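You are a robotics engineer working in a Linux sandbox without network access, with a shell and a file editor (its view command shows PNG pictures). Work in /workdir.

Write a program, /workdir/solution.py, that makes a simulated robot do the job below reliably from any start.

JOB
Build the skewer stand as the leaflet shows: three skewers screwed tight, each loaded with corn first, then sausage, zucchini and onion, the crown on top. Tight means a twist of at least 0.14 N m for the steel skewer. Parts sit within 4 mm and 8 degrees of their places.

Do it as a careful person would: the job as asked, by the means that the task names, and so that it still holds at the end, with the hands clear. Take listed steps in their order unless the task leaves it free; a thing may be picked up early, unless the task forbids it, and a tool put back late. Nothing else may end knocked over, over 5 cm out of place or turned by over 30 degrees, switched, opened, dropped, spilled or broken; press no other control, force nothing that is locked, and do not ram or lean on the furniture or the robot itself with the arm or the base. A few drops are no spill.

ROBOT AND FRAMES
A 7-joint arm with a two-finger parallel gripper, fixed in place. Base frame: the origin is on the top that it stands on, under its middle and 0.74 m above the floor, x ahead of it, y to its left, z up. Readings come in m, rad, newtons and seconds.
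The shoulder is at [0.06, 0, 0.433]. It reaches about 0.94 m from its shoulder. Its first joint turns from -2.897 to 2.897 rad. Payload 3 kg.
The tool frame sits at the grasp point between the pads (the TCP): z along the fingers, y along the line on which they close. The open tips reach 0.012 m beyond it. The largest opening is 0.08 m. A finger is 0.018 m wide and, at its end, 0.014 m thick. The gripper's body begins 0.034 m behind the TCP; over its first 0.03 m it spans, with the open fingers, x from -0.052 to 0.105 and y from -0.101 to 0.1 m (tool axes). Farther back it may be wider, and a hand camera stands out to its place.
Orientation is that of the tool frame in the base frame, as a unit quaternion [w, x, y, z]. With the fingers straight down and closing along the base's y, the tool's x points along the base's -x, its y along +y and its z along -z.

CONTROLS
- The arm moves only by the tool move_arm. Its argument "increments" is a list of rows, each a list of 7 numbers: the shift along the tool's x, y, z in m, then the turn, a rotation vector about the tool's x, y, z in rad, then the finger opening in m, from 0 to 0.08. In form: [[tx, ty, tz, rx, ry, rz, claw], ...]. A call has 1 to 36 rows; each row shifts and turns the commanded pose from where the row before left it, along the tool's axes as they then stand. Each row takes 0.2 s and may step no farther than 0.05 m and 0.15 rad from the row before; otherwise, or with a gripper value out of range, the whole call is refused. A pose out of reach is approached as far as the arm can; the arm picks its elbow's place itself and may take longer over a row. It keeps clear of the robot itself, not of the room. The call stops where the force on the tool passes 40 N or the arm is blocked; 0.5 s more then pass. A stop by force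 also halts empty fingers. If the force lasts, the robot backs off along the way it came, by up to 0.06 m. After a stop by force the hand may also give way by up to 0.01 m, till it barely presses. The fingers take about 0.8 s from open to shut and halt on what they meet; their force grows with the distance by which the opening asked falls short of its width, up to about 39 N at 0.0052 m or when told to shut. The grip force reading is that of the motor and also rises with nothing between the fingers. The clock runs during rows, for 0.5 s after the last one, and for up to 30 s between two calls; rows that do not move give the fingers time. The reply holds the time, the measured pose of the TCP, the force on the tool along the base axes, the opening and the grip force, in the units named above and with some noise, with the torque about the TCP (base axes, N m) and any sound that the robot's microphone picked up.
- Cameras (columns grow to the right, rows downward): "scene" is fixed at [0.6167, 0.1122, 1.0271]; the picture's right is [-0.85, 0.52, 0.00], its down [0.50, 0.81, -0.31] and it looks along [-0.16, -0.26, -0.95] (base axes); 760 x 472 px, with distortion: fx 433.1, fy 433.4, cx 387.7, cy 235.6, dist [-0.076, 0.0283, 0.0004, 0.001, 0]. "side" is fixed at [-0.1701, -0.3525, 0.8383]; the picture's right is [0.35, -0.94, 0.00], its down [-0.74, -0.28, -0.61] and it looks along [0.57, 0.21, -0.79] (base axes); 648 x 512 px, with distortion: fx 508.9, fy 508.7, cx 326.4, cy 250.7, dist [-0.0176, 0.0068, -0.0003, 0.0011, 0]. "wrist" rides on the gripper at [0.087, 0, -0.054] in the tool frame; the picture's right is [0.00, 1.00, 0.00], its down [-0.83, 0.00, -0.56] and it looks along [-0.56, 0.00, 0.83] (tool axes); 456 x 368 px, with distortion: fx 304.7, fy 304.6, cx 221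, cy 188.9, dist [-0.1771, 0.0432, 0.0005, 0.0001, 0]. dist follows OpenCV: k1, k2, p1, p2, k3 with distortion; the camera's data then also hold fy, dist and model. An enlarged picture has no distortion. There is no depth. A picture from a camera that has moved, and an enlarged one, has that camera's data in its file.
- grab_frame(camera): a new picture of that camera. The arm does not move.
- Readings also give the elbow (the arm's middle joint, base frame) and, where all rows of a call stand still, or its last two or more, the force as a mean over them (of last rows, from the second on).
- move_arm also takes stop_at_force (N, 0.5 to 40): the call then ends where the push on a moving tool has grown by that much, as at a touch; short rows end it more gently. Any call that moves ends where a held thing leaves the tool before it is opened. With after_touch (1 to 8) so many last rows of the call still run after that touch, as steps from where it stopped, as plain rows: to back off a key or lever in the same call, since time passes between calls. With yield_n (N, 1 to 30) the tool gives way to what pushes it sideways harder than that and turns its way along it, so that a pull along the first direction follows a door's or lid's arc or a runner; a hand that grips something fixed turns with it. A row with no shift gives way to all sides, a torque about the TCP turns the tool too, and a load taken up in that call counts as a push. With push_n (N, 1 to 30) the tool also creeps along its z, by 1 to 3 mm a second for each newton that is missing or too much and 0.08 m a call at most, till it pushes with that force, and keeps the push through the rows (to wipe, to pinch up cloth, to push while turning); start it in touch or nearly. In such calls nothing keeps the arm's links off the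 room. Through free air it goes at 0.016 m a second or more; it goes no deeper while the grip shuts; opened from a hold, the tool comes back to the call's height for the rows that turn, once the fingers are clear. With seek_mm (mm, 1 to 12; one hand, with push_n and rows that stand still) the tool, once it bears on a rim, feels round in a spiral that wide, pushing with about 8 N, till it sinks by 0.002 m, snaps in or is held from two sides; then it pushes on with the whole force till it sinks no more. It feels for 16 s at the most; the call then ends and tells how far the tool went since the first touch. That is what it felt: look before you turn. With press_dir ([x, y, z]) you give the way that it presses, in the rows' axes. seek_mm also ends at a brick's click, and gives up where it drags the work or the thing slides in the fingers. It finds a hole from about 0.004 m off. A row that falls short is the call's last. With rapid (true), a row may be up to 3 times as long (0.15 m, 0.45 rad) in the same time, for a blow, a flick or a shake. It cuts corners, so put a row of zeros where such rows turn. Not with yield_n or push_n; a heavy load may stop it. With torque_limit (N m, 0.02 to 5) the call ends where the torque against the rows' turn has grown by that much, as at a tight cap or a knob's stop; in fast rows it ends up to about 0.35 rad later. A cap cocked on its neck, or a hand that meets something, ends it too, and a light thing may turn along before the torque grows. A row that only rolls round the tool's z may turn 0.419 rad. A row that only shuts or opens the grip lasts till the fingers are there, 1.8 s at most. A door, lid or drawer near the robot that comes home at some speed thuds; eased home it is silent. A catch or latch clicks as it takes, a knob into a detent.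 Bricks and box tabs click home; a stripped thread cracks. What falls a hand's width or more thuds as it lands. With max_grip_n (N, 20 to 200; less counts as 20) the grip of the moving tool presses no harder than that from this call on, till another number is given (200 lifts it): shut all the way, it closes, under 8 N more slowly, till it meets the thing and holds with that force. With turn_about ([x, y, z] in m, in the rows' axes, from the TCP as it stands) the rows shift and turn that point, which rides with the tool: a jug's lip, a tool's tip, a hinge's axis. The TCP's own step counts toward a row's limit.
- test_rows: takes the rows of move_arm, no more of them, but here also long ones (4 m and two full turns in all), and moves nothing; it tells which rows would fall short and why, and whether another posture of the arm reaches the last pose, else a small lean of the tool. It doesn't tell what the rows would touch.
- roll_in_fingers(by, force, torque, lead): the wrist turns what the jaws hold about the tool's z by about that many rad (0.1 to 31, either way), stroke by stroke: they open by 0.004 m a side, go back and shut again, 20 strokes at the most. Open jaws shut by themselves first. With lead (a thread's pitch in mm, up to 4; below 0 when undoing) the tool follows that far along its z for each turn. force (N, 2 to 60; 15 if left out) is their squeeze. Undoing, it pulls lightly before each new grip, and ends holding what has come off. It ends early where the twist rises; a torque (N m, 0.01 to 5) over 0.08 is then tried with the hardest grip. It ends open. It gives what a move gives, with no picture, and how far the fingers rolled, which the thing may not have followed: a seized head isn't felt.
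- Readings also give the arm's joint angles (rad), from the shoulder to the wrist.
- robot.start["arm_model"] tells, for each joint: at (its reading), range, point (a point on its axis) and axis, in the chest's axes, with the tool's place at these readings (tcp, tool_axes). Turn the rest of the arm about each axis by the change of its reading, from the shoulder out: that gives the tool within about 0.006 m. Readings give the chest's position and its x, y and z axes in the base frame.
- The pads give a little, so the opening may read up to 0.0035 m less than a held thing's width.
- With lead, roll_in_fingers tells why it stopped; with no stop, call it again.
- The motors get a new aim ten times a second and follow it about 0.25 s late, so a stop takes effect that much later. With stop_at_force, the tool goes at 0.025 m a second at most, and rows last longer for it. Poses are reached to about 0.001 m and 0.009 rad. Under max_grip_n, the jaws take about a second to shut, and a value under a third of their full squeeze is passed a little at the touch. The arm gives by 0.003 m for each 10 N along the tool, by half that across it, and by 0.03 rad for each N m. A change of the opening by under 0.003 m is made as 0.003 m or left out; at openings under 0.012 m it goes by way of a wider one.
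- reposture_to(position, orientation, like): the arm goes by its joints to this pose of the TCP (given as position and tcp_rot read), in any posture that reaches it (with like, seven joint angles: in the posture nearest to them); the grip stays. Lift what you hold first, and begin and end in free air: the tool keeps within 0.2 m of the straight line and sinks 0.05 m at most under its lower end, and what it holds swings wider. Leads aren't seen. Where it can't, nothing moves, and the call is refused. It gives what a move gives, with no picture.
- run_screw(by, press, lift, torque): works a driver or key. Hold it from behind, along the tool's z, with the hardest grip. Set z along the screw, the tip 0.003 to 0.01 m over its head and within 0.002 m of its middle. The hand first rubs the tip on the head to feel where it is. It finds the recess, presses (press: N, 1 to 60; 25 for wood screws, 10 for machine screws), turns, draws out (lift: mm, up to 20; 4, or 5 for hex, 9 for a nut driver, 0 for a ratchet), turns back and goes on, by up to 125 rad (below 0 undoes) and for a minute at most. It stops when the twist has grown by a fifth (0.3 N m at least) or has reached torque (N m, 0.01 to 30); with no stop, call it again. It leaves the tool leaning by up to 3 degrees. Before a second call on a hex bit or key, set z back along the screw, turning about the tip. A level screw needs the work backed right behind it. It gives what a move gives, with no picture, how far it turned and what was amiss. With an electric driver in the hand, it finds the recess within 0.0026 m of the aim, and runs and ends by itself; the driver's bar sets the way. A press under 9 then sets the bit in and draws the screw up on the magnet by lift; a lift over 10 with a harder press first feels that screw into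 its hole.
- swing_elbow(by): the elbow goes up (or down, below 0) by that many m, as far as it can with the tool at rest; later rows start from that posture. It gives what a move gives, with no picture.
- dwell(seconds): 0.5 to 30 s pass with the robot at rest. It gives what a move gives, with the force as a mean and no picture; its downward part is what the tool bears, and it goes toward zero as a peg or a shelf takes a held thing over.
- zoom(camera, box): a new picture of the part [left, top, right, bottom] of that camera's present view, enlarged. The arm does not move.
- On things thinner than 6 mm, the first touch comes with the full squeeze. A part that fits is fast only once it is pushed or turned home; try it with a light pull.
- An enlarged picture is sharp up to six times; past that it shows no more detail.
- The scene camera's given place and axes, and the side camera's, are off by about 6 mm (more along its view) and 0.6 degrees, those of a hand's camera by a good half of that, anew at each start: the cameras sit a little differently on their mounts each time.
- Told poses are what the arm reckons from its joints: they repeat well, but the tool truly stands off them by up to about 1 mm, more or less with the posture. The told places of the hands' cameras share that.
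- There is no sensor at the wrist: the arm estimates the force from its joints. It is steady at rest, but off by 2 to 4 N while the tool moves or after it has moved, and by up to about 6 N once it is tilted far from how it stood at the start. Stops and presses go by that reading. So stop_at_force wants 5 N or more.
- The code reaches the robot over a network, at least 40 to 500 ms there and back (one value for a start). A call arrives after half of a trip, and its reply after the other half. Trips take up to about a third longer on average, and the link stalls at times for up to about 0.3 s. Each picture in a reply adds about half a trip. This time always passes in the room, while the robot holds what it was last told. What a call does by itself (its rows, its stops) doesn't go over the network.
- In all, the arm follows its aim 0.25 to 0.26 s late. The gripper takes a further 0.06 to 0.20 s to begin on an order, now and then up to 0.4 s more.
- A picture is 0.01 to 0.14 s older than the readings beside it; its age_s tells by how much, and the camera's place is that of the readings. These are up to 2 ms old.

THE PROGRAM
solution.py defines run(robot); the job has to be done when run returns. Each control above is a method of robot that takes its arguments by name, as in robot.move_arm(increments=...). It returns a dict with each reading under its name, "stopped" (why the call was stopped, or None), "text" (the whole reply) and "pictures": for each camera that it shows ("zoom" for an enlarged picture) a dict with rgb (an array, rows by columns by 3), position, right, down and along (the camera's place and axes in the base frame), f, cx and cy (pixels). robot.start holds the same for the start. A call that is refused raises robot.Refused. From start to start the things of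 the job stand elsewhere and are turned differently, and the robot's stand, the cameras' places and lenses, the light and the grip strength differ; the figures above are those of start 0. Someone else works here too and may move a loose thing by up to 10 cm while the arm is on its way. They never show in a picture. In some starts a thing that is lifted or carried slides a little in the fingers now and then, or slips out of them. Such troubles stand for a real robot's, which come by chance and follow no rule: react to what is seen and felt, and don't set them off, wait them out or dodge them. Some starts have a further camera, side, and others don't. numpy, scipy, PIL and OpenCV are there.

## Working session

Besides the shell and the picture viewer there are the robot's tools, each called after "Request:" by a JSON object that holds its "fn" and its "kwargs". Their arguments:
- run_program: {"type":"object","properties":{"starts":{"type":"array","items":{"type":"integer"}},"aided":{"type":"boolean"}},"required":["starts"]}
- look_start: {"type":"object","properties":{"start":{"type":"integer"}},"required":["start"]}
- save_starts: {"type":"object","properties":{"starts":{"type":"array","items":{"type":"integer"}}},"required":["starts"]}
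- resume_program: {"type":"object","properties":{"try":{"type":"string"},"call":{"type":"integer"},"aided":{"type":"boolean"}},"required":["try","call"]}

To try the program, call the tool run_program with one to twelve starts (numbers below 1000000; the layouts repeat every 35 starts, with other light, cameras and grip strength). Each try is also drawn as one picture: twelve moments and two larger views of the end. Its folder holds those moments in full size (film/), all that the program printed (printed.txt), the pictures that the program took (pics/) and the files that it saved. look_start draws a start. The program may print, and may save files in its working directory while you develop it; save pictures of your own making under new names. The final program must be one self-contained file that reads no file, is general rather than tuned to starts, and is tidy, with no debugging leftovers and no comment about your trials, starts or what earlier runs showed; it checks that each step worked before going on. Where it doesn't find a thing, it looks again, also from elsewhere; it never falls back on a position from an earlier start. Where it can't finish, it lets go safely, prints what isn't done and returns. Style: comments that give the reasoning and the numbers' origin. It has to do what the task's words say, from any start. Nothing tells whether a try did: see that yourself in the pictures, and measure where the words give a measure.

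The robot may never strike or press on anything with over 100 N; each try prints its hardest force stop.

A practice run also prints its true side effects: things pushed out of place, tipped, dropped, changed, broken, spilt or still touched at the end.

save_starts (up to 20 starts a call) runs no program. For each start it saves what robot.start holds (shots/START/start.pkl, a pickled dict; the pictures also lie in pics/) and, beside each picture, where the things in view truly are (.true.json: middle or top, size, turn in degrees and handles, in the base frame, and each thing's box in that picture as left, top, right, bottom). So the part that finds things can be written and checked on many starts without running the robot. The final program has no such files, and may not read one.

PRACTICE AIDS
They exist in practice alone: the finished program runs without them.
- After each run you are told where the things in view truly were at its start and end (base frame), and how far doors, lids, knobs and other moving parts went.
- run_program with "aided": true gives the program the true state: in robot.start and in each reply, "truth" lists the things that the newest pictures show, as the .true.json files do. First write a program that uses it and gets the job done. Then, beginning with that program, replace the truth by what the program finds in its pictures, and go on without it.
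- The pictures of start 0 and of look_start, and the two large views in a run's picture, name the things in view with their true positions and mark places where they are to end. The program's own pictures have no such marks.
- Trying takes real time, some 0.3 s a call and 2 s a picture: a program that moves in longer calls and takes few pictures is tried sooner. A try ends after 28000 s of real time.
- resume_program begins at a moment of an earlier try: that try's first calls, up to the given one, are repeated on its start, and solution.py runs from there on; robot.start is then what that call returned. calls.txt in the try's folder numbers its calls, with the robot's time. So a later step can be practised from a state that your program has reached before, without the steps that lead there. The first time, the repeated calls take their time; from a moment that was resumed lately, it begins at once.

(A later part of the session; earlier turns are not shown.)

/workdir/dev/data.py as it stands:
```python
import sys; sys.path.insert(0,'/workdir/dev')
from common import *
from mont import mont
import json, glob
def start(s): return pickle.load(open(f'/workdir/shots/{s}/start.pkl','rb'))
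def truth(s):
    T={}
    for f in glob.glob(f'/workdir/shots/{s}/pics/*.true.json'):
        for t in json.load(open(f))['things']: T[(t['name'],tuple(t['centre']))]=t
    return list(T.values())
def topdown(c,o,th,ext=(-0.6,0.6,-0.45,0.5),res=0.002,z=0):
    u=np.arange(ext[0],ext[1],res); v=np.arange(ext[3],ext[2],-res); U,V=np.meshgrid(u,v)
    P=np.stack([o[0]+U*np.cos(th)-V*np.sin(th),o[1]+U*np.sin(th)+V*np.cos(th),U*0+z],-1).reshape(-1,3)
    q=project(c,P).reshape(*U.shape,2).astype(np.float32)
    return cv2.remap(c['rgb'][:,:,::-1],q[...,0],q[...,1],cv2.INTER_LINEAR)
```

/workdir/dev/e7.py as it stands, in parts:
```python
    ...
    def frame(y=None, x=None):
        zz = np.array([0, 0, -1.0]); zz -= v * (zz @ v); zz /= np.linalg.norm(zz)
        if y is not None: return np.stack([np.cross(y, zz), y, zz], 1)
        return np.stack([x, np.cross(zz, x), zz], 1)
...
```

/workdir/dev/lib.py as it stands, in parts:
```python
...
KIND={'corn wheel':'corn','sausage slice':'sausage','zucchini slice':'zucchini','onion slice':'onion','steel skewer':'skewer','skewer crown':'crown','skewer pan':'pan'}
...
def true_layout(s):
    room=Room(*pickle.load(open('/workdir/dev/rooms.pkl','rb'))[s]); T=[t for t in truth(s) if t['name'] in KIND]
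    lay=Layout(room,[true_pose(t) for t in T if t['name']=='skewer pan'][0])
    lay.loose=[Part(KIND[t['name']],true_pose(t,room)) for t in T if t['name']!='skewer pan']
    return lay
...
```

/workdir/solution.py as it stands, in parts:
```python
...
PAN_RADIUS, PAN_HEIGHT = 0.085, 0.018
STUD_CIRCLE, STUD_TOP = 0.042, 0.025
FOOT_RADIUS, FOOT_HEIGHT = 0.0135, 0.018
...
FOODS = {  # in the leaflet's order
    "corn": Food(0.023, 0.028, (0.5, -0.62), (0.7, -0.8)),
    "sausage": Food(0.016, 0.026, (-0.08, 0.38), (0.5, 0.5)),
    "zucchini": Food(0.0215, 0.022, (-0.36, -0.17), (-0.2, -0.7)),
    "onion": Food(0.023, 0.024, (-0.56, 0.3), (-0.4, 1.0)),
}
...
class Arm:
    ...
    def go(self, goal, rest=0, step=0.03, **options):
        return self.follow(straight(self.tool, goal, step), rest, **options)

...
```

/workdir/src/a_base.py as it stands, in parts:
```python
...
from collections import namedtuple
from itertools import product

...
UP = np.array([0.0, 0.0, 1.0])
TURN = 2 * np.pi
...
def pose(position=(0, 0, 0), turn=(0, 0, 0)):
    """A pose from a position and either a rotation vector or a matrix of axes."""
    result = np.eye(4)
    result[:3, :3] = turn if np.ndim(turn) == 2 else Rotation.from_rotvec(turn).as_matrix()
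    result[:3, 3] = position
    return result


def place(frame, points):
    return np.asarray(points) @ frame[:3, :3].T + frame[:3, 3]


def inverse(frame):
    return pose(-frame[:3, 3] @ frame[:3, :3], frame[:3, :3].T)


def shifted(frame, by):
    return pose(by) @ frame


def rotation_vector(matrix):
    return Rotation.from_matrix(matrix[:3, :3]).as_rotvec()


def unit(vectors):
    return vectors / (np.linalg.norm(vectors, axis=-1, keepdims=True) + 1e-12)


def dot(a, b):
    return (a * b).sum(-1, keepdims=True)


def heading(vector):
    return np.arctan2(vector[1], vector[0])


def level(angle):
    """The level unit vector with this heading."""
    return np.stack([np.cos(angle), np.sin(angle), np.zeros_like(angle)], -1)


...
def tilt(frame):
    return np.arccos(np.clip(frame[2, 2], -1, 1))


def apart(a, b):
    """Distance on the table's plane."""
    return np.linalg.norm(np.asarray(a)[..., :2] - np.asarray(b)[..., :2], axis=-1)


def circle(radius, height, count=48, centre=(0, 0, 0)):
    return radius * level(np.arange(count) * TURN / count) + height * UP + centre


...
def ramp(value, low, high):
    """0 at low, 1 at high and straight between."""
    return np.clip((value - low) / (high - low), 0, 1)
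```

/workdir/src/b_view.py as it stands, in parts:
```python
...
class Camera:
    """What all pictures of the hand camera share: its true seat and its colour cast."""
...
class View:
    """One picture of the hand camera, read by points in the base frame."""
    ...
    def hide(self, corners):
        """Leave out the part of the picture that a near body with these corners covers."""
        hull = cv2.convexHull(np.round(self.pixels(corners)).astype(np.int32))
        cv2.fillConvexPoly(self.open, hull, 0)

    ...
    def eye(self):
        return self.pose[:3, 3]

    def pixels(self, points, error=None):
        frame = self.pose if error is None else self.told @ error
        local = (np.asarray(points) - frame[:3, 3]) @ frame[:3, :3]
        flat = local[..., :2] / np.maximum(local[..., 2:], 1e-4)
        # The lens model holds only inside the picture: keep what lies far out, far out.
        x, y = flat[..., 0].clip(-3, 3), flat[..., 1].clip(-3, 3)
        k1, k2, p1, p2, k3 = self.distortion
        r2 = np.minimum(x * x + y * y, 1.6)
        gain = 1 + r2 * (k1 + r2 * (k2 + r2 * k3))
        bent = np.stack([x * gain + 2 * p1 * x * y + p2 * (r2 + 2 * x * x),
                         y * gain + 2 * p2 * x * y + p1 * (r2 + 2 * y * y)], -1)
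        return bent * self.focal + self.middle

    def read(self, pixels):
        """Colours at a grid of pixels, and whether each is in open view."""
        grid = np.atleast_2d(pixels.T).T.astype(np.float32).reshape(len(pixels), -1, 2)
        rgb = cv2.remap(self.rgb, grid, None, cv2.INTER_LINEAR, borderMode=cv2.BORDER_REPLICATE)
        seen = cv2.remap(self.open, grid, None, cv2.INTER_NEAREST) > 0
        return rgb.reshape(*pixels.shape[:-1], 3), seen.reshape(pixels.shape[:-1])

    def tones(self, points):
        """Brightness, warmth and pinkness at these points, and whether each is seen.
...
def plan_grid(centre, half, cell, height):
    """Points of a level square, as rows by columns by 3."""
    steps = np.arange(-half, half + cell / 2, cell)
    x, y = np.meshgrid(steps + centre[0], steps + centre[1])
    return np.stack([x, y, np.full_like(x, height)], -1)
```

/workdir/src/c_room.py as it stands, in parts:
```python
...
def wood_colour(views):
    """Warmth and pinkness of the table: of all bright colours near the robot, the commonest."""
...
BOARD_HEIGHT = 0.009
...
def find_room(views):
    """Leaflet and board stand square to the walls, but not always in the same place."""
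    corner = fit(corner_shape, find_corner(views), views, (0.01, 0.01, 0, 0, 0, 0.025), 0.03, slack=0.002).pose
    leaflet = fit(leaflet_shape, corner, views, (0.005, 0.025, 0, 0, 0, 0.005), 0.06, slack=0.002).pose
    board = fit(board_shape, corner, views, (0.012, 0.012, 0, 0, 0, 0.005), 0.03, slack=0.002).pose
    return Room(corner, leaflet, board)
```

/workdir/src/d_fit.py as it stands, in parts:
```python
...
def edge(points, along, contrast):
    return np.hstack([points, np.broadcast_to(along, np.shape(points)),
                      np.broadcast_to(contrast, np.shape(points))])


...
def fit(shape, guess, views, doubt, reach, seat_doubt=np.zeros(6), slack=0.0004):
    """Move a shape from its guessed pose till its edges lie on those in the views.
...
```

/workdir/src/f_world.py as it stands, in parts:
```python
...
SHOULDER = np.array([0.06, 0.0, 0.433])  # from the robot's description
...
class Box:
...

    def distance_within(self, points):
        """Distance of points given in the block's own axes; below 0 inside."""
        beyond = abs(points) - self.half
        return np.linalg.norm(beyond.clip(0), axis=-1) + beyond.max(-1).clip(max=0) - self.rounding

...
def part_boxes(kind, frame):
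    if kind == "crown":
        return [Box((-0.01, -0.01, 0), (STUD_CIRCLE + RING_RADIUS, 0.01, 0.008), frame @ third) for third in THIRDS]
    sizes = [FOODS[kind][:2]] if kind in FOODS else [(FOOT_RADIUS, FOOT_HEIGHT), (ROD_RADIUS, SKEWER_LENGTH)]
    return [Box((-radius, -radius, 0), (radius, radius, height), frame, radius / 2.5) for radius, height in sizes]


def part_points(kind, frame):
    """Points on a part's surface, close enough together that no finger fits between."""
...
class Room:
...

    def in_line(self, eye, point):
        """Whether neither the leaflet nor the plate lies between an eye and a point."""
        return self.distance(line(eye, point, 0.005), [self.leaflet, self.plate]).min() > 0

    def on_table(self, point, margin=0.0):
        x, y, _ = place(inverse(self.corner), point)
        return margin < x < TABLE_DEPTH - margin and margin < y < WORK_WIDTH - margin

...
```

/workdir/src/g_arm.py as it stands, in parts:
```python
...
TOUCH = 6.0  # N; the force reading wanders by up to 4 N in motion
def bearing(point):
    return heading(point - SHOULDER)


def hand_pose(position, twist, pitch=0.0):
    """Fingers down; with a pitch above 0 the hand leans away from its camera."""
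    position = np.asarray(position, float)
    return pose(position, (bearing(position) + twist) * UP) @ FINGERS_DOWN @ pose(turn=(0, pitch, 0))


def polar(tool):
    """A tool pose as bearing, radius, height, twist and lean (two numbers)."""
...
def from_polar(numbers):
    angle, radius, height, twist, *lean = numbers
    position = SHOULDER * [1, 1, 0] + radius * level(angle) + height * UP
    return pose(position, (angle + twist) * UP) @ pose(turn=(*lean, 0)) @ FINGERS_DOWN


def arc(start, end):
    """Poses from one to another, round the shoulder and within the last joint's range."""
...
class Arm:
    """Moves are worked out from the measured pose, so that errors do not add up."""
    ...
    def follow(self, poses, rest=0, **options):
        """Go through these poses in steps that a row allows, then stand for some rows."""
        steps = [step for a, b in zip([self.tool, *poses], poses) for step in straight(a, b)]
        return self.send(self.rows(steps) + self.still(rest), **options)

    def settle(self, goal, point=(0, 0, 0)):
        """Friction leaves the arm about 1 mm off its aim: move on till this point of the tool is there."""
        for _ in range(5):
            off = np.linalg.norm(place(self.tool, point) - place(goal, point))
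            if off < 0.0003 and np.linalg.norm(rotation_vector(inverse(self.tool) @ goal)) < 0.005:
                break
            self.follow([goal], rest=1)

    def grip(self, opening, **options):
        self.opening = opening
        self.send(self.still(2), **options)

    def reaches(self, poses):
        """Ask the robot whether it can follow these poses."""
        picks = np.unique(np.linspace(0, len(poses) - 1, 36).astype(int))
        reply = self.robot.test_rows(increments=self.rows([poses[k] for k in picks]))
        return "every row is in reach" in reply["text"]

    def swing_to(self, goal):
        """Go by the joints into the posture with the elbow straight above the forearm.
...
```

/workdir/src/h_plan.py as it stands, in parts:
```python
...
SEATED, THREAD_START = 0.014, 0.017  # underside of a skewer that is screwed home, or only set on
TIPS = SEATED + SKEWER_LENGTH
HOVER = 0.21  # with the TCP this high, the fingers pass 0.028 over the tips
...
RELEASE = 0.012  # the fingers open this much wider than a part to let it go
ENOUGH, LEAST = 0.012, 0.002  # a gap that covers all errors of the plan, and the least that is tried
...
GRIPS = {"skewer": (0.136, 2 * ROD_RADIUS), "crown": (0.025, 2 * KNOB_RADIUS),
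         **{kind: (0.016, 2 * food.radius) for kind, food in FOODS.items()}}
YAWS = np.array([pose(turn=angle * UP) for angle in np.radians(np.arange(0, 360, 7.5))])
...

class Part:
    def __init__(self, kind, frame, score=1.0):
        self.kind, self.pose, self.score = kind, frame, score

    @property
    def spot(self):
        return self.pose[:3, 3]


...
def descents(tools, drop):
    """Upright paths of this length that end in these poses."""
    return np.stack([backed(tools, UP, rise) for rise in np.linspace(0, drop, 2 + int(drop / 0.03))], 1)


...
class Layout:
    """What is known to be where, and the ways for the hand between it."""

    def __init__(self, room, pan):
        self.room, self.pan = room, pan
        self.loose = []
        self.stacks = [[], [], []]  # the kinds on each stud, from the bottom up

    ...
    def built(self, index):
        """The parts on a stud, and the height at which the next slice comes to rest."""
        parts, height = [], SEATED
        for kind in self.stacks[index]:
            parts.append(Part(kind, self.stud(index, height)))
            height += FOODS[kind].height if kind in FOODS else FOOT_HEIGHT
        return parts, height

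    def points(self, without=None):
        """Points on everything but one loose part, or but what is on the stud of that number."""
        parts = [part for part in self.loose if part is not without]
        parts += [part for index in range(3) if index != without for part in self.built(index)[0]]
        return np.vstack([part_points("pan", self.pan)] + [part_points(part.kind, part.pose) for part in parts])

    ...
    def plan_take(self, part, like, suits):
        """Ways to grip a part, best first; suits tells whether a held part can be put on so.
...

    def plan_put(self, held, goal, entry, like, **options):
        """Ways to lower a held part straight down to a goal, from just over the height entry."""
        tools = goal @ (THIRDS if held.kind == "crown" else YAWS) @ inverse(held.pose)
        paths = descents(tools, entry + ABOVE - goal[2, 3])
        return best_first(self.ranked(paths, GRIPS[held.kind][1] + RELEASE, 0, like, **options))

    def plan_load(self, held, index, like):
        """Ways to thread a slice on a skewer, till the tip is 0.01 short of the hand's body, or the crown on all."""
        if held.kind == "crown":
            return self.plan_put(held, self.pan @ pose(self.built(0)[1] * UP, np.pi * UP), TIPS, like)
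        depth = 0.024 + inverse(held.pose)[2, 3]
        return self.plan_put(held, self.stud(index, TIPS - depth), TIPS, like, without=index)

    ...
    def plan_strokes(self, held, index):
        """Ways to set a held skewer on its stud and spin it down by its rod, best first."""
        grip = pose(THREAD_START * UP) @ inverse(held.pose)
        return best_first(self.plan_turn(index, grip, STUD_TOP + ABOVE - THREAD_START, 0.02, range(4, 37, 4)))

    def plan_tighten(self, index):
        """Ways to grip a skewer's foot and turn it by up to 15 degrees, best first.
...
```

```bash
cd /workdir; export OMP_NUM_THREADS=1
sed -i 's/range(4, 37, 4)/range(8, 37, 4)/' src/h_plan.py
python3 - <<'E'
p='src/h_plan.py'; s=open(p).read()
s=s.replace('''class Part:
    def __init__(self, kind, frame, score=1.0):
        self.kind, self.pose, self.score = kind, frame, score
''','''class Part:
    """A part and its pose: in the base frame, or in tool axes while it is held."""

    def __init__(self, kind, frame, belief=1.0):
        self.kind, self.pose, self.belief = kind, frame, belief
        self.seen_from = np.inf  # the distance of the look that gave the pose
''')
s=s.replace('''        return np.vstack([part_points("pan", self.pan)] + [part_points(part.kind, part.pose) for part in parts])''','''        parts += [] if self.pan is None else [Part("pan", self.pan)]
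        return np.vstack([np.zeros((0, 3))] + [part_points(part.kind, part.pose) for part in parts])''')
s=s.replace('''    def __init__(self, room, pan):''','''    def __init__(self, room, pan=None):''')
s+='''
    def vantage(self, point, used):
        """A pose from which the camera sees a place well, away from the eyes used before."""
        tools = np.array([
            hand_pose(SHOULDER * [1, 1, 0] + radius * level(bearing(point) + aside) + height * UP, twist, pitch)
            for aside, radius, height, twist, pitch in product(
                (-0.3, 0, 0.3), (0.33, 0.42, 0.51, 0.6), (0.24, 0.31), TURN / 4 * np.arange(-1, 3), (0, 0.3, 0.55))])
        # The camera's place and axis in the tool frame, from the robot's description.
        eyes, axes = tools[:, :3] @ (0.087, 0, -0.054, 1), tools[:, :3, :3] @ (-0.56, 0, 0.83)
        sight = unit(point - eyes)
        cost = np.linalg.norm(point - eyes, axis=1) + 0.8 * (1 - dot(sight, axes)[:, 0]) + 0.6 * (1 + sight[:, 2])
        cost += sum(0.2 * ramp(np.linalg.norm(eyes - eye, axis=1), 0.15, 0.0) for eye in used)
        gaps = self.gaps(tools[:, None], 0.08)
        return next((tools[k] for k in np.argsort(cost) if gaps[k] > 0.025 and self.room.in_line(eyes[k], point)), None)

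    def free_places(self, near):
        """Level places on the table or the board with room for a part and the fingers, nearest first."""
        places = plan_grid(SHOULDER, 0.6, 0.03, 0.0).reshape(-1, 3)
        places = places[ramp(apart(places, SHOULDER), 0.36, 0.56) % 1 > 0]
        places = places[[self.room.on_table(one, 0.1) for one in places]]
        on_board = self.room.board.distance(places) < 0
        beyond = abs(place(inverse(self.room.board.pose), places))[:, :2] - self.room.board.half[:2]
        places[on_board, 2] = BOARD_HEIGHT
        room = np.minimum(cKDTree(self.points()[:, :2]).query(places[:, :2])[0], self.room.distance(places) - 0.06)
        room = np.minimum(room, abs(beyond.max(1)) + 0.01) * (apart(places, self.pan[:3, 3]) > PAN_RADIUS)
        return places[np.argsort(0.05 * apart(places, near) - np.minimum(room, 0.08))]
'''
open(p,'w').write(s)
E
cat > src/i_scout.py <<'E'


# ---------------------------------------------------------------------------- finding things

NEEDED = {"skewer": 3, **{kind: 3 for kind in FOODS}, "crown": 1}
SURE = 0.6  # belief in a part: one close look at a real one gives about this, a false one far less


class Setback(Exception):
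    """A step went wrong in a way that another try may mend."""


def top_of(kind):
    """Height of the face by which a part is known."""
    return FOODS[kind].height if kind in FOODS else {"skewer": FOOT_HEIGHT, "crown": KNOB_TOP}[kind]


class Scout:
    """Finds the room, the pan and the parts, and keeps track of them."""

    def __init__(self, robot):
        self.robot, self.arm, self.camera = robot, Arm(robot), Camera(robot.start)
        self.layout, self.held = None, None

    def look(self):
        picture = self.robot.grab_frame(camera="wrist")["pictures"]["wrist"]
        return View(picture, self.camera, self.arm.reading["opening"])

    def move(self, poses, **options):
        if not self.arm.follow(list(poses), **options):
            raise Setback(self.arm.reading["stopped"])

    def travel(self, goal):
        route = self.layout.route(self.arm.tool, goal, self.arm.reading["opening"], self.held)
        if route.gap < LEAST:
            raise Setback("there is no clear way")
        self.move(route.path, rest=2)

    def survey(self):
        """Look all round from high up, where nothing stands, then closer where needed."""
        angle, _, _, twist, _, _ = polar(self.arm.tool)
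        self.move(arc(self.arm.tool, from_polar([angle, 0.36, 0.42, twist, 0, 0])))
        views = []
        for angle in np.linspace(1, -1, 7) * np.copysign(TURN / 4, angle):
            self.arm.swing_to(hand_pose(SHOULDER * [1, 1, 0] + 0.35 * level(angle) + 0.48 * UP, 0, 0.33))
            views.append(self.look())
        self.camera.wood = wood_colour(views)
        self.layout = Layout(find_room(views))
        self.find_pan(views)
        around = self.circle_pan(HOVER)
        self.calibrate(around, 0.015)
        views += around
        self.layout.room = find_room(views)
        for view in views:
            self.notice(view)
        self.search(NEEDED)
        self.calibrate(around + self.circle_pan(0.1), 0.003)
        self.camera.doubt = 0.002

    def places_to_search(self, first):
        """Each look covers about 0.4 by 0.5 m, so these overlap. A second round looks from elsewhere."""
        grid = place(self.layout.room.corner, list(product((0.15, 0.4, 0.65), (0.15, 0.45, 0.72), [0.0])))
        grid = grid[self.layout.room.distance(grid) > 0]
        return [*first, *sorted(grid, key=lambda point: apart(point, first[0] if first else self.layout.room.corner[:3, 3]))] * 2

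    def looks_round(self, first=()):
        eyes = []
        for point in self.places_to_search(first):
            tool = self.layout.vantage(point, eyes)
            if tool is not None and self.layout.route(self.arm.tool, tool, 0.08, self.held).gap > LEAST:
                self.travel(tool)
                view = self.look()
                eyes.append(view.eye)
                yield view

    def find_pan(self, views):
        room = self.layout.room
        for batch in chain([views], ([view] for view in self.looks_round())):
            found = [one for view in batch for one in spot(view, "pan", *view.footprint(), least=0.4)
                     if room.on_table(one.pose[:3, 3], 0.05) and room.in_line(view.eye, one.pose[:3, 3])]
            if found:
                self.layout.pan = max(found, key=lambda one: one.score).pose
                return
        raise Setback("the pan is nowhere to be seen")

    def circle_pan(self, height):
        """Views of the pan from four sides; the arm cannot hold the hand upright nearer than 0.32."""
        middle = self.layout.pan[:3, 3]
        middle = middle + max(0, 0.32 - apart(middle, SHOULDER)) * level(bearing(middle))
        twists = sorted((-1.0, 0.6, 2.2, 3.1), reverse=bool(polar(self.arm.tool)[3] > 1))
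        views = []
        for twist in twists:
            path = descents(hand_pose(middle + height * UP, twist)[None], HOVER - height)
            if self.layout.gaps(path, 0.08)[0] > ENOUGH:
                self.travel(path[0, -1])
                self.move(path[0, :1], rest=2)
                views.append(self.look())
                self.move(path[0, -1:])
        return views

    def calibrate(self, views, reach):
        """The camera's true seat is the one with which all views put the pan in one place."""
        for within in (reach, 0.003):
            share = within / 0.015
            found = fit(pan_shape, self.layout.pan, views, np.array([4, 4, 0, 0, 0, 40]) * 0.001 * share ** 0.7, within,
                        seat_doubt=np.array([3, 3, 7, 6, 6, 6]) * 0.001 * share ** 0.3)
            self.layout.pan = found.pose
        if found.support < 0.7:
            raise Setback("the views of the pan disagree")

    def hide_stand(self, view):
        for index in range(3):
            for part in self.layout.built(index)[0]:
                for box in part_boxes(part.kind, part.pose):
                    view.hide(box.outer_corners(0.002))

    def plain_sight(self, view, part):
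        """Whether a view must show a part, if that is where it is thought to be."""
        top = place(part.pose, top_of(part.kind) * UP)
        return (view.tones(circle(0.028, 0, 12, top)).seen.all() and unit(view.eye - top)[2] > 0.7
                and self.layout.room.in_line(view.eye, top))

    def notice(self, view):
        """Bring the list of loose parts up to date with a view; a near one counts more than a far one."""
        layout = self.layout
        self.hide_stand(view)
        # The corn's pale core looks like a zucchini, so corn goes first where two kinds are seen in one place.
        found = sorted(((one.score + 0.3 * (kind == "corn"), kind, one) for kind in NEEDED
                        for one in spot(view, kind, *view.footprint())), key=lambda entry: -entry[0])
        confirmed = []
        for _, kind, one in found:
            top = place(one.pose, top_of(kind) * UP)
            if (not layout.room.on_table(top, 0.01) or not layout.room.in_line(view.eye, top)
                    or apart(top, layout.pan[:3, 3]) < PAN_RADIUS
                    or any(apart(top, other.spot) < 0.02 for other in confirmed)):
                continue
            part = next((old for old in layout.loose if old.kind == kind and apart(old.spot, top) < 0.02), None)
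            if part is None:
                part = Part(kind, one.pose, 0.0)
                layout.loose.append(part)
            distance = np.linalg.norm(view.eye - top)
            if distance < part.seen_from or (distance < 0.4 and apart(part.spot, top) > 0.008):
                part.pose, part.seen_from = layout.room.resting(one.pose), distance
            part.belief = min(1.0, part.belief + 1.5 * (one.score - 0.3) * ramp(distance, 1.1, 0.4))
            confirmed.append(part)
        for part in layout.loose:
            if part not in confirmed and self.plain_sight(view, part):
                part.belief -= 0.6 * ramp(np.linalg.norm(view.eye - part.spot), 0.7, 0.35)
        layout.loose = [part for part in layout.loose if part.belief > 0]

    def sure_of(self, kind):
        return [part for part in self.layout.loose if part.kind == kind and part.belief >= SURE]

    def search(self, wanted, first=()):
        """Look round till so many loose parts of each kind are known; returns whether they are."""
        def complete():
            return all(len(self.sure_of(kind)) >= count for kind, count in wanted.items())

        for view in [] if complete() else self.looks_round(first):
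            self.notice(view)
            if complete():
                break
        return complete()

    def locate(self, part, views):
        """Measure a part's pose exactly; returns whether the last view bears it out."""
        standing = part.kind in FOODS
        doubt = (0.003, 0.003, 0.003 if standing else 0.001, 0.1 * standing, 0.1 * standing, 0.05 * (part.kind == "crown"))
        found = fit(SHAPES[part.kind], part.pose, views, doubt, 0.01)
        if tilt(found.pose) < 0.07:
            flat = pose(found.pose[:3, 3], heading(found.pose[:3, 0]) * UP)
            found = fit(SHAPES[part.kind], flat, views, (0.001, 0.001, 0.0015, 0, 0, doubt[5]), 0.002)
        last = fit(SHAPES[part.kind], found.pose, views[-1:], np.zeros(6), 0.0)
        if last.support < 0.45 or last.count < 24:
            return False
        part.pose, part.seen_from = found.pose, 0.0
        return True

    def locate_pan(self, view):
        """Measure the pan anew in a view taken from where the hand is about to work."""
        self.hide_stand(view)
        found = fit(pan_shape, self.layout.pan, [view], (0.001, 0.001, 0, 0, 0, 0.002), 0.003)
        if found.support < 0.55:
            raise Setback("the pan is not where it was")
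        return found.pose
E
cat > src/j_hand.py <<'E'


# ---------------------------------------------------------------------------- handling parts

# Where a part catches on a rim, it is tried again this far aside: on two rings round the aim.
PECKS = [np.zeros(3), np.zeros(3), *circle(0.0012, 0, 6)[[0, 3, 1, 4, 2, 5]], *circle(0.0024, 0, 8)]


def squared(frame, height):
    """A part's pose in tool axes once the flat pads have closed on it at this height."""
    axis = unit(frame[:3, 2] * [1, 0, 1])
    turn = pose(turn=np.cross(frame[:3, 2], axis)) @ frame
    return pose(place(frame, height * UP) * [1, 0, 1] - height * axis, turn[:3, :3])


class Handler(Scout):
    """Takes parts, watches them in the fingers, and lets them go."""

    def __init__(self, robot):
        super().__init__(robot)
        self.way_out = []  # poses from the present work up to where the hand may travel
        self.in_sight = None  # the held part's pose as the camera measured it last

    def withdraw(self):
        """Go up by the way that was planned, from its nearest pose on."""
        way, self.way_out = list(self.way_out), []
        if way:
            nearest = np.argmin([np.linalg.norm(tool[:3, 3] - self.arm.tool[:3, 3]) for tool in way])
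            self.move(way[min(nearest + 1, len(way) - 1):])

    def first_in_reach(self, plans, what):
        for plan in plans[:4]:
            route = self.layout.route(self.arm.tool, plan.path[-1], self.arm.reading["opening"], self.held)
            if route.gap > LEAST and self.arm.reaches(route.path + list(plan.path[::-1])):
                return plan
        raise Setback(f"there is no way to {what}")

    def close_in(self, part, suits):
        """Bring the open fingers to just before a part, looking on the way. Returns the plan."""
        for _ in range(3):
            plan = self.first_in_reach(self.layout.plan_take(part, self.arm.tool, suits), f"grip the {part.kind}")
            planned = part.pose
            self.arm.opening = 0.08
            self.travel(plan.path[-1])
            views = [self.look()]
            self.notice(views[0])
            if part not in self.layout.loose or part.belief < SURE:
                raise Setback(f"the {part.kind} is not where it was")
            self.locate(part, views)
            plan = self.layout.adapted(plan, planned, part)
            if plan is None:
                continue
            planned, self.way_out, self.arm.opening = part.pose, plan.path, plan.opening
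            self.move(plan.path[:1:-1], rest=2)
            views.append(self.look())
            if not self.locate(part, views):
                part.belief /= 2
                raise Setback(f"the {part.kind} is not where it was")
            plan = self.layout.adapted(plan, planned, part)
            if plan is not None:
                self.way_out = plan.path
                return plan
            self.withdraw()
        raise Setback(f"the {part.kind} cannot be approached")

    def take(self, part, suits):
        plan = self.close_in(part, suits)
        height, width = GRIPS[part.kind]
        self.move(plan.path[2::-1], stop_at_force=TOUCH)
        self.arm.settle(plan.path[0])
        self.arm.grip(0.0, max_grip_n=20 if part.kind in FOODS else 200)  # food gets the gentlest grip
        self.held = Part(part.kind, squared(inverse(self.arm.tool) @ part.pose, height))
        self.in_sight = self.measure_held(self.look(), self.held.pose, 0.002).pose
        if not self.gripping():
            self.let_go()
            raise Setback(f"the fingers missed the {part.kind}")
        self.layout.loose.remove(part)
        self.withdraw()

    def gripping(self):
        """Whether the opening fits the held part; the pads give by up to 0.0035."""
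        return -0.004 < self.arm.reading["opening"] - GRIPS[self.held.kind][1] < 0.003

    def measure_held(self, view, guess, reach):
        doubt = np.array([0.5, 0.5, 0.5, 12, 12, 12 * (self.held.kind == "crown")]) * reach
        if self.held.kind == "skewer":
            doubt[2:5] = 0
        found = fit(SHAPES[self.held.kind], view.tool @ guess, [view], doubt, reach)
        return found._replace(pose=inverse(view.tool) @ found.pose)

    def check_grip(self, view):
        """Compare the held part with how it looked when it was gripped, and follow it if it has slid."""
        if not self.gripping():
            raise Setback(f"the {self.held.kind} has slipped")
        now = max((self.measure_held(view, self.in_sight, reach) for reach in (0.002, 0.008)), key=lambda one: one.support)
        outline = part_points(self.held.kind, np.eye(4))[:8]
        before, after = (view.pixels(place(view.tool @ frame, outline)) for frame in (self.in_sight, now.pose))
        slide = np.linalg.norm(after - before, axis=1).mean() * np.linalg.norm(place(view.tool, now.pose[:3, 3]) - view.eye) / view.focal[0]
        if now.support < 0.4 or slide > 0.002:
            raise Setback(f"the {self.held.kind} has slid in the fingers")
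        if slide > 0.0007:
            self.held.pose = squared(now.pose @ inverse(self.in_sight) @ self.held.pose, GRIPS[self.held.kind][0])
            self.in_sight = now.pose

    def let_go(self):
        self.arm.grip(min(GRIPS[self.held.kind][1] + RELEASE, 0.08))
        self.held = None

    def set_down(self):
        """Stand the held part on a free, level place, to take it anew."""
        held = self.held
        for spot_ in self.layout.free_places(self.arm.tool[:3, 3])[:12]:
            yaws = YAWS[:16:4] if held.kind == "crown" else YAWS[:1]
            plans = [plan for yaw in yaws for plan in self.layout.plan_put(held, pose(spot_) @ yaw, HOVER - GRIPS[held.kind][0], self.arm.tool)]
            plans = [plan for plan in plans if plan.gap > ENOUGH]
            if plans:
                break
        plan = self.first_in_reach(plans, f"set the {held.kind} down")
        self.travel(plan.path[-1])
        self.way_out = plan.path
        self.move([shifted(plan.path[0], 0.025 * UP)])
        self.arm.follow([shifted(plan.path[0], -0.008 * UP)], stop_at_force=TOUCH)
        part = Part(held.kind, self.layout.room.resting(self.arm.tool @ held.pose))
        self.let_go()
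        self.layout.loose.append(part)
        self.withdraw()

    def lower_onto(self, plan, deep_enough):
        """Line the held part up by eye and lower it along a plan, till its underside is deep enough."""
        on_pan = inverse(self.layout.pan) @ plan.path[0] @ self.held.pose
        drop = plan.path[-1, 2, 3] - plan.path[0, 2, 3]
        self.travel(plan.path[-1])
        self.way_out = descents(plan.path[:1], max(drop, HOVER - plan.path[0, 2, 3]))[0]
        for aside in PECKS:
            view = self.look()
            self.check_grip(view)
            for box in part_boxes(self.held.kind, view.tool @ self.held.pose):
                view.hide(box.outer_corners(0.002))
            goal = shifted(self.locate_pan(view) @ on_pan @ inverse(self.held.pose), aside)
            above = shifted(goal, drop * UP)
            self.arm.settle(above, self.held.pose[:3, 3])
            self.arm.follow([goal], stop_at_force=TOUCH)
            if self.gripping() and (self.arm.tool @ self.held.pose)[2, 3] < deep_enough:
                return goal
            self.move([above], rest=1)
        raise Setback(f"the {self.held.kind} does not go on")

    def recover(self):
        """After a setback: get the hand up, and empty."""
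        if self.held and not self.gripping():
            kind, below = self.held.kind, self.arm.tool[:3, 3] * [1, 1, 0]
            known = len(self.sure_of(kind))
            self.let_go()
            self.withdraw()
            self.arm.opening = 0.08
            self.search({kind: known + 1}, [below])
        self.withdraw()
        if self.held:
            self.set_down()
E
cat > src/k_job.py <<'E'


# ---------------------------------------------------------------------------- the job

TRIES = 8  # for each part
LEAD = 0.001  # the thread's pitch
SPIN = 23.0  # a skewer is seated after three turns; its rod then slips in the fingers, at about 0.1 N m
# Past that the twist grows by 0.0135 N m a degree: this turn brings it to about 0.25 N m, well
# over the 0.14 that are asked for, and under the 0.33 at which the foot slips in the fingers.
LAST_TURN = np.radians(11)


class Builder(Handler):
    def __init__(self, robot):
        super().__init__(robot)
        self.done = []

    def persist(self, step, *arguments):
        """Do a step, trying again after each setback."""
        for _ in range(TRIES):
            try:
                self.recover()
                return step(*arguments)
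            except (Setback, self.robot.Refused) as why:
                reason = why
                print(f"Trying again: {why}")
        raise Setback(reason)

    def fetch(self, kind, suits):
        """Take the part of this kind that is surest and, of equals, nearest to the robot."""
        if not self.search({kind: 1}):
            raise Setback(f"no {kind} is to be seen")
        self.take(min(self.sure_of(kind), key=lambda part: apart(part.spot, SHOULDER) - part.belief), suits)

    def stud_order(self):
        """The order in which the hand has most room to reach each foot between the skewers before."""
        def least_gap(order):
            trial, gaps = Layout(self.layout.room, self.layout.pan), []
            for index in order:
                gaps.append(max([-1] + [plan.gap for plan in trial.plan_tighten(index)]))
                trial.stacks[index].append("skewer")
            return min(gaps)
        return max(permutations(range(3)), key=least_gap)

    def turning(self, index, start, angle, lead=0.0):
        """Poses that turn the hand clockwise about a stud."""
        stud = self.layout.stud(index)
        return [stud @ pose(-lead * step / TURN * UP, -step * UP) @ inverse(stud) @ start
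                for step in np.linspace(0, angle, 2 + int(abs(angle) / 0.13))[1:]]

    def screw_on(self, index):
        self.fetch("skewer", lambda held: self.layout.plan_strokes(held, index))
        plan = self.first_in_reach(self.layout.plan_strokes(self.held, index), "screw the skewer on")
        plan = plan._replace(path=np.array([shifted(plan.path[0], -0.004 * UP), plan.path[-1]]))
        self.lower_onto(plan, (THREAD_START + STUD_TOP) / 2)
        self.held, start = None, self.arm.tool
        self.layout.stacks[index].append("skewer")
        for stroke in range(int(np.ceil(SPIN / plan.sweep))):
            if stroke:
                self.move([*poses[-2::-1], start])
                self.arm.settle(start)
                self.arm.grip(0.0)
            poses = self.turning(index, start, plan.sweep, LEAD)
            self.move(poses)
            self.arm.grip(plan.opening)
        self.way_out = descents(self.arm.tool[None], HOVER - start[2, 3])[0]
        self.withdraw()

    def twist(self):
        """The mean of several readings of the torque about the upright, which is noisy."""
        return np.mean([self.robot.dwell(seconds=0.5)["wrist_torque"][2] for _ in range(4)])

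    def tighten(self, index):
        plan = self.first_in_reach(self.layout.plan_tighten(index), "grip the skewer's foot")
        self.arm.opening = plan.opening
        self.travel(plan.path[-1])
        self.way_out = plan.path
        self.move(plan.path[::-1], stop_at_force=8)
        self.arm.settle(plan.path[0])
        self.arm.grip(0.0, max_grip_n=200)
        poses = self.turning(index, self.arm.tool, plan.sweep)
        self.move(self.turning(index, self.arm.tool, LAST_TURN))
        held = self.twist()
        self.arm.grip(plan.opening)
        self.move(poses[-1:])
        print("twist", held - self.twist())
        self.way_out = descents(poses[-1][None], HOVER - poses[-1][2, 3])[0]
        self.withdraw()

    def load(self, kind, index):
        self.fetch(kind, lambda held: self.layout.plan_load(held, index, self.arm.tool))
        plan = self.first_in_reach(self.layout.plan_load(self.held, index, self.arm.tool), f"put the {kind} on")
        self.lower_onto(plan, TIPS - 0.008)
        self.let_go()
        if kind in FOODS:
            self.layout.stacks[index].append(kind)
        self.withdraw()

    def build(self):
        self.persist(self.survey)
        order = self.stud_order()
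        for index in order:
            self.persist(self.screw_on, index)
            self.persist(self.tighten, index)
        for kind, index in product(FOODS, order):
            self.persist(self.load, kind, index)
        self.persist(self.load, "crown", None)


def run(robot):
    builder = Builder(robot)
    try:
        builder.build()
    except Setback as why:
        print(f"Stopped: {why}")
E
python3 - <<'E'
p='/workdir/src/a_base.py'; s=open(p).read()
s=s.replace("from itertools import product","from itertools import chain, permutations, product"); open(p,'w').write(s)
p='/workdir/src/b_view.py'; s=open(p).read()
s=s.replace('''    def pixels(self, points, error=None):''','''    def footprint(self):
        """Middle and half the side of a square that holds what the view shows of the table."""
        axis = self.pose[:3, 2]
        reach = self.eye[2] / max(-axis[2], 0.6)
        return self.eye + reach * axis, min(0.9 * reach, 0.45)

    def pixels(self, points, error=None):''')
open(p,'w').write(s)
p='/workdir/src/f_world.py'; s=open(p).read()
s=s.replace('''    def distance_within(self, points):''','''    def outer_corners(self, margin):
        return place(self.pose, (self.half + self.rounding + margin) * list(product((-1, 1), repeat=3)))

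    def distance_within(self, points):''')
s=s.replace('''    def in_line(self, eye, point):''','''    def resting(self, frame):
        """How a round part lies at this place: flat on table or board, or leaning on the board's edge."""
        spot = frame[:3, 3] * [1, 1, 0]
        local = place(inverse(self.board.pose), spot)[:2]
        beyond = abs(local) - self.board.half[:2]
        upright = pose(spot + BOARD_HEIGHT * UP * (beyond.max() < 0), heading(frame[:3, 0]) * UP)
        return upright

    def in_line(self, eye, point):''')
open(p,'w').write(s)
p='/workdir/src/h_plan.py'; s=open(p).read()
s=s.replace('''    def plan_put(self''','''    def adapted(self, plan, planned, part):
        """A plan to take a part, moved to the part's newest pose; None if it is no longer good there."""
        middle = GRIPS[part.kind][0] * UP
        turn = rotation_vector(part.pose @ inverse(planned))
        if part.kind != "crown":
            turn = np.cross(planned[:3, 2], part.pose[:3, 2])
        change = pose(place(part.pose, middle), turn) @ pose(-place(planned, middle))
        path = change @ plan.path
        gap = self.gaps(path[None], plan.opening, without=part)[0]
        good = gap > max(LEAST, min(plan.gap, ENOUGH) - 0.004) and np.linalg.norm(turn) < 0.1
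        return plan._replace(gap=gap, path=path) if good and apart(part.spot, planned[:3, 3]) < 0.02 else None

    def plan_put(self''')
open(p,'w').write(s)
E
cat > dev/t22.py <<'E'
from lib import *
for s in range(35):
    lay=true_layout(s); B=lay.room.board
    for t in truth(s):
        if t['name'] in KIND and t['name']!='skewer pan':
            l=abs(place(inverse(B.pose),np.array(t['centre'])))[:2]-B.half[:2]; k=KIND[t['name']]
            h=FOODS[k].height if k in FOODS else 0.156 if k=='skewer' else 0.034
            if t['tilt']>2 or (k not in FOODS and l.max()<0.05): print(s,k[:4],round(l.max()*1e3),round(l.min()*1e3),t['tilt'],round((t['centre'][2]-h/2)*1e3),end=' ; ')
E
cd dev; python3 t22.py
```

```text
0 onio 6 -27 20 7 ; 1 onio 17 -113 14 5 ; 11 onio 7 -53 18 7 ; 14 saus 13 -114 25 6 ; 15 saus 8 -46 24 6 ; 19 corn 12 -108 15 6 ; 21 onio 15 -68 21 7 ; 22 onio 21 -5 12 5 ; 24 corn 15 -35 17 6 ; 24 saus 14 -144 22 5 ; 26 zucc 13 -66 13 5 ; 27 onio 28 15 13 5 ; 29 onio 18 -82 13 5 ; 32 saus 26 -65 24 5 ; 33 corn 12 -36 17 6 ; 34 onio 10 -62 18 7 ; 
```

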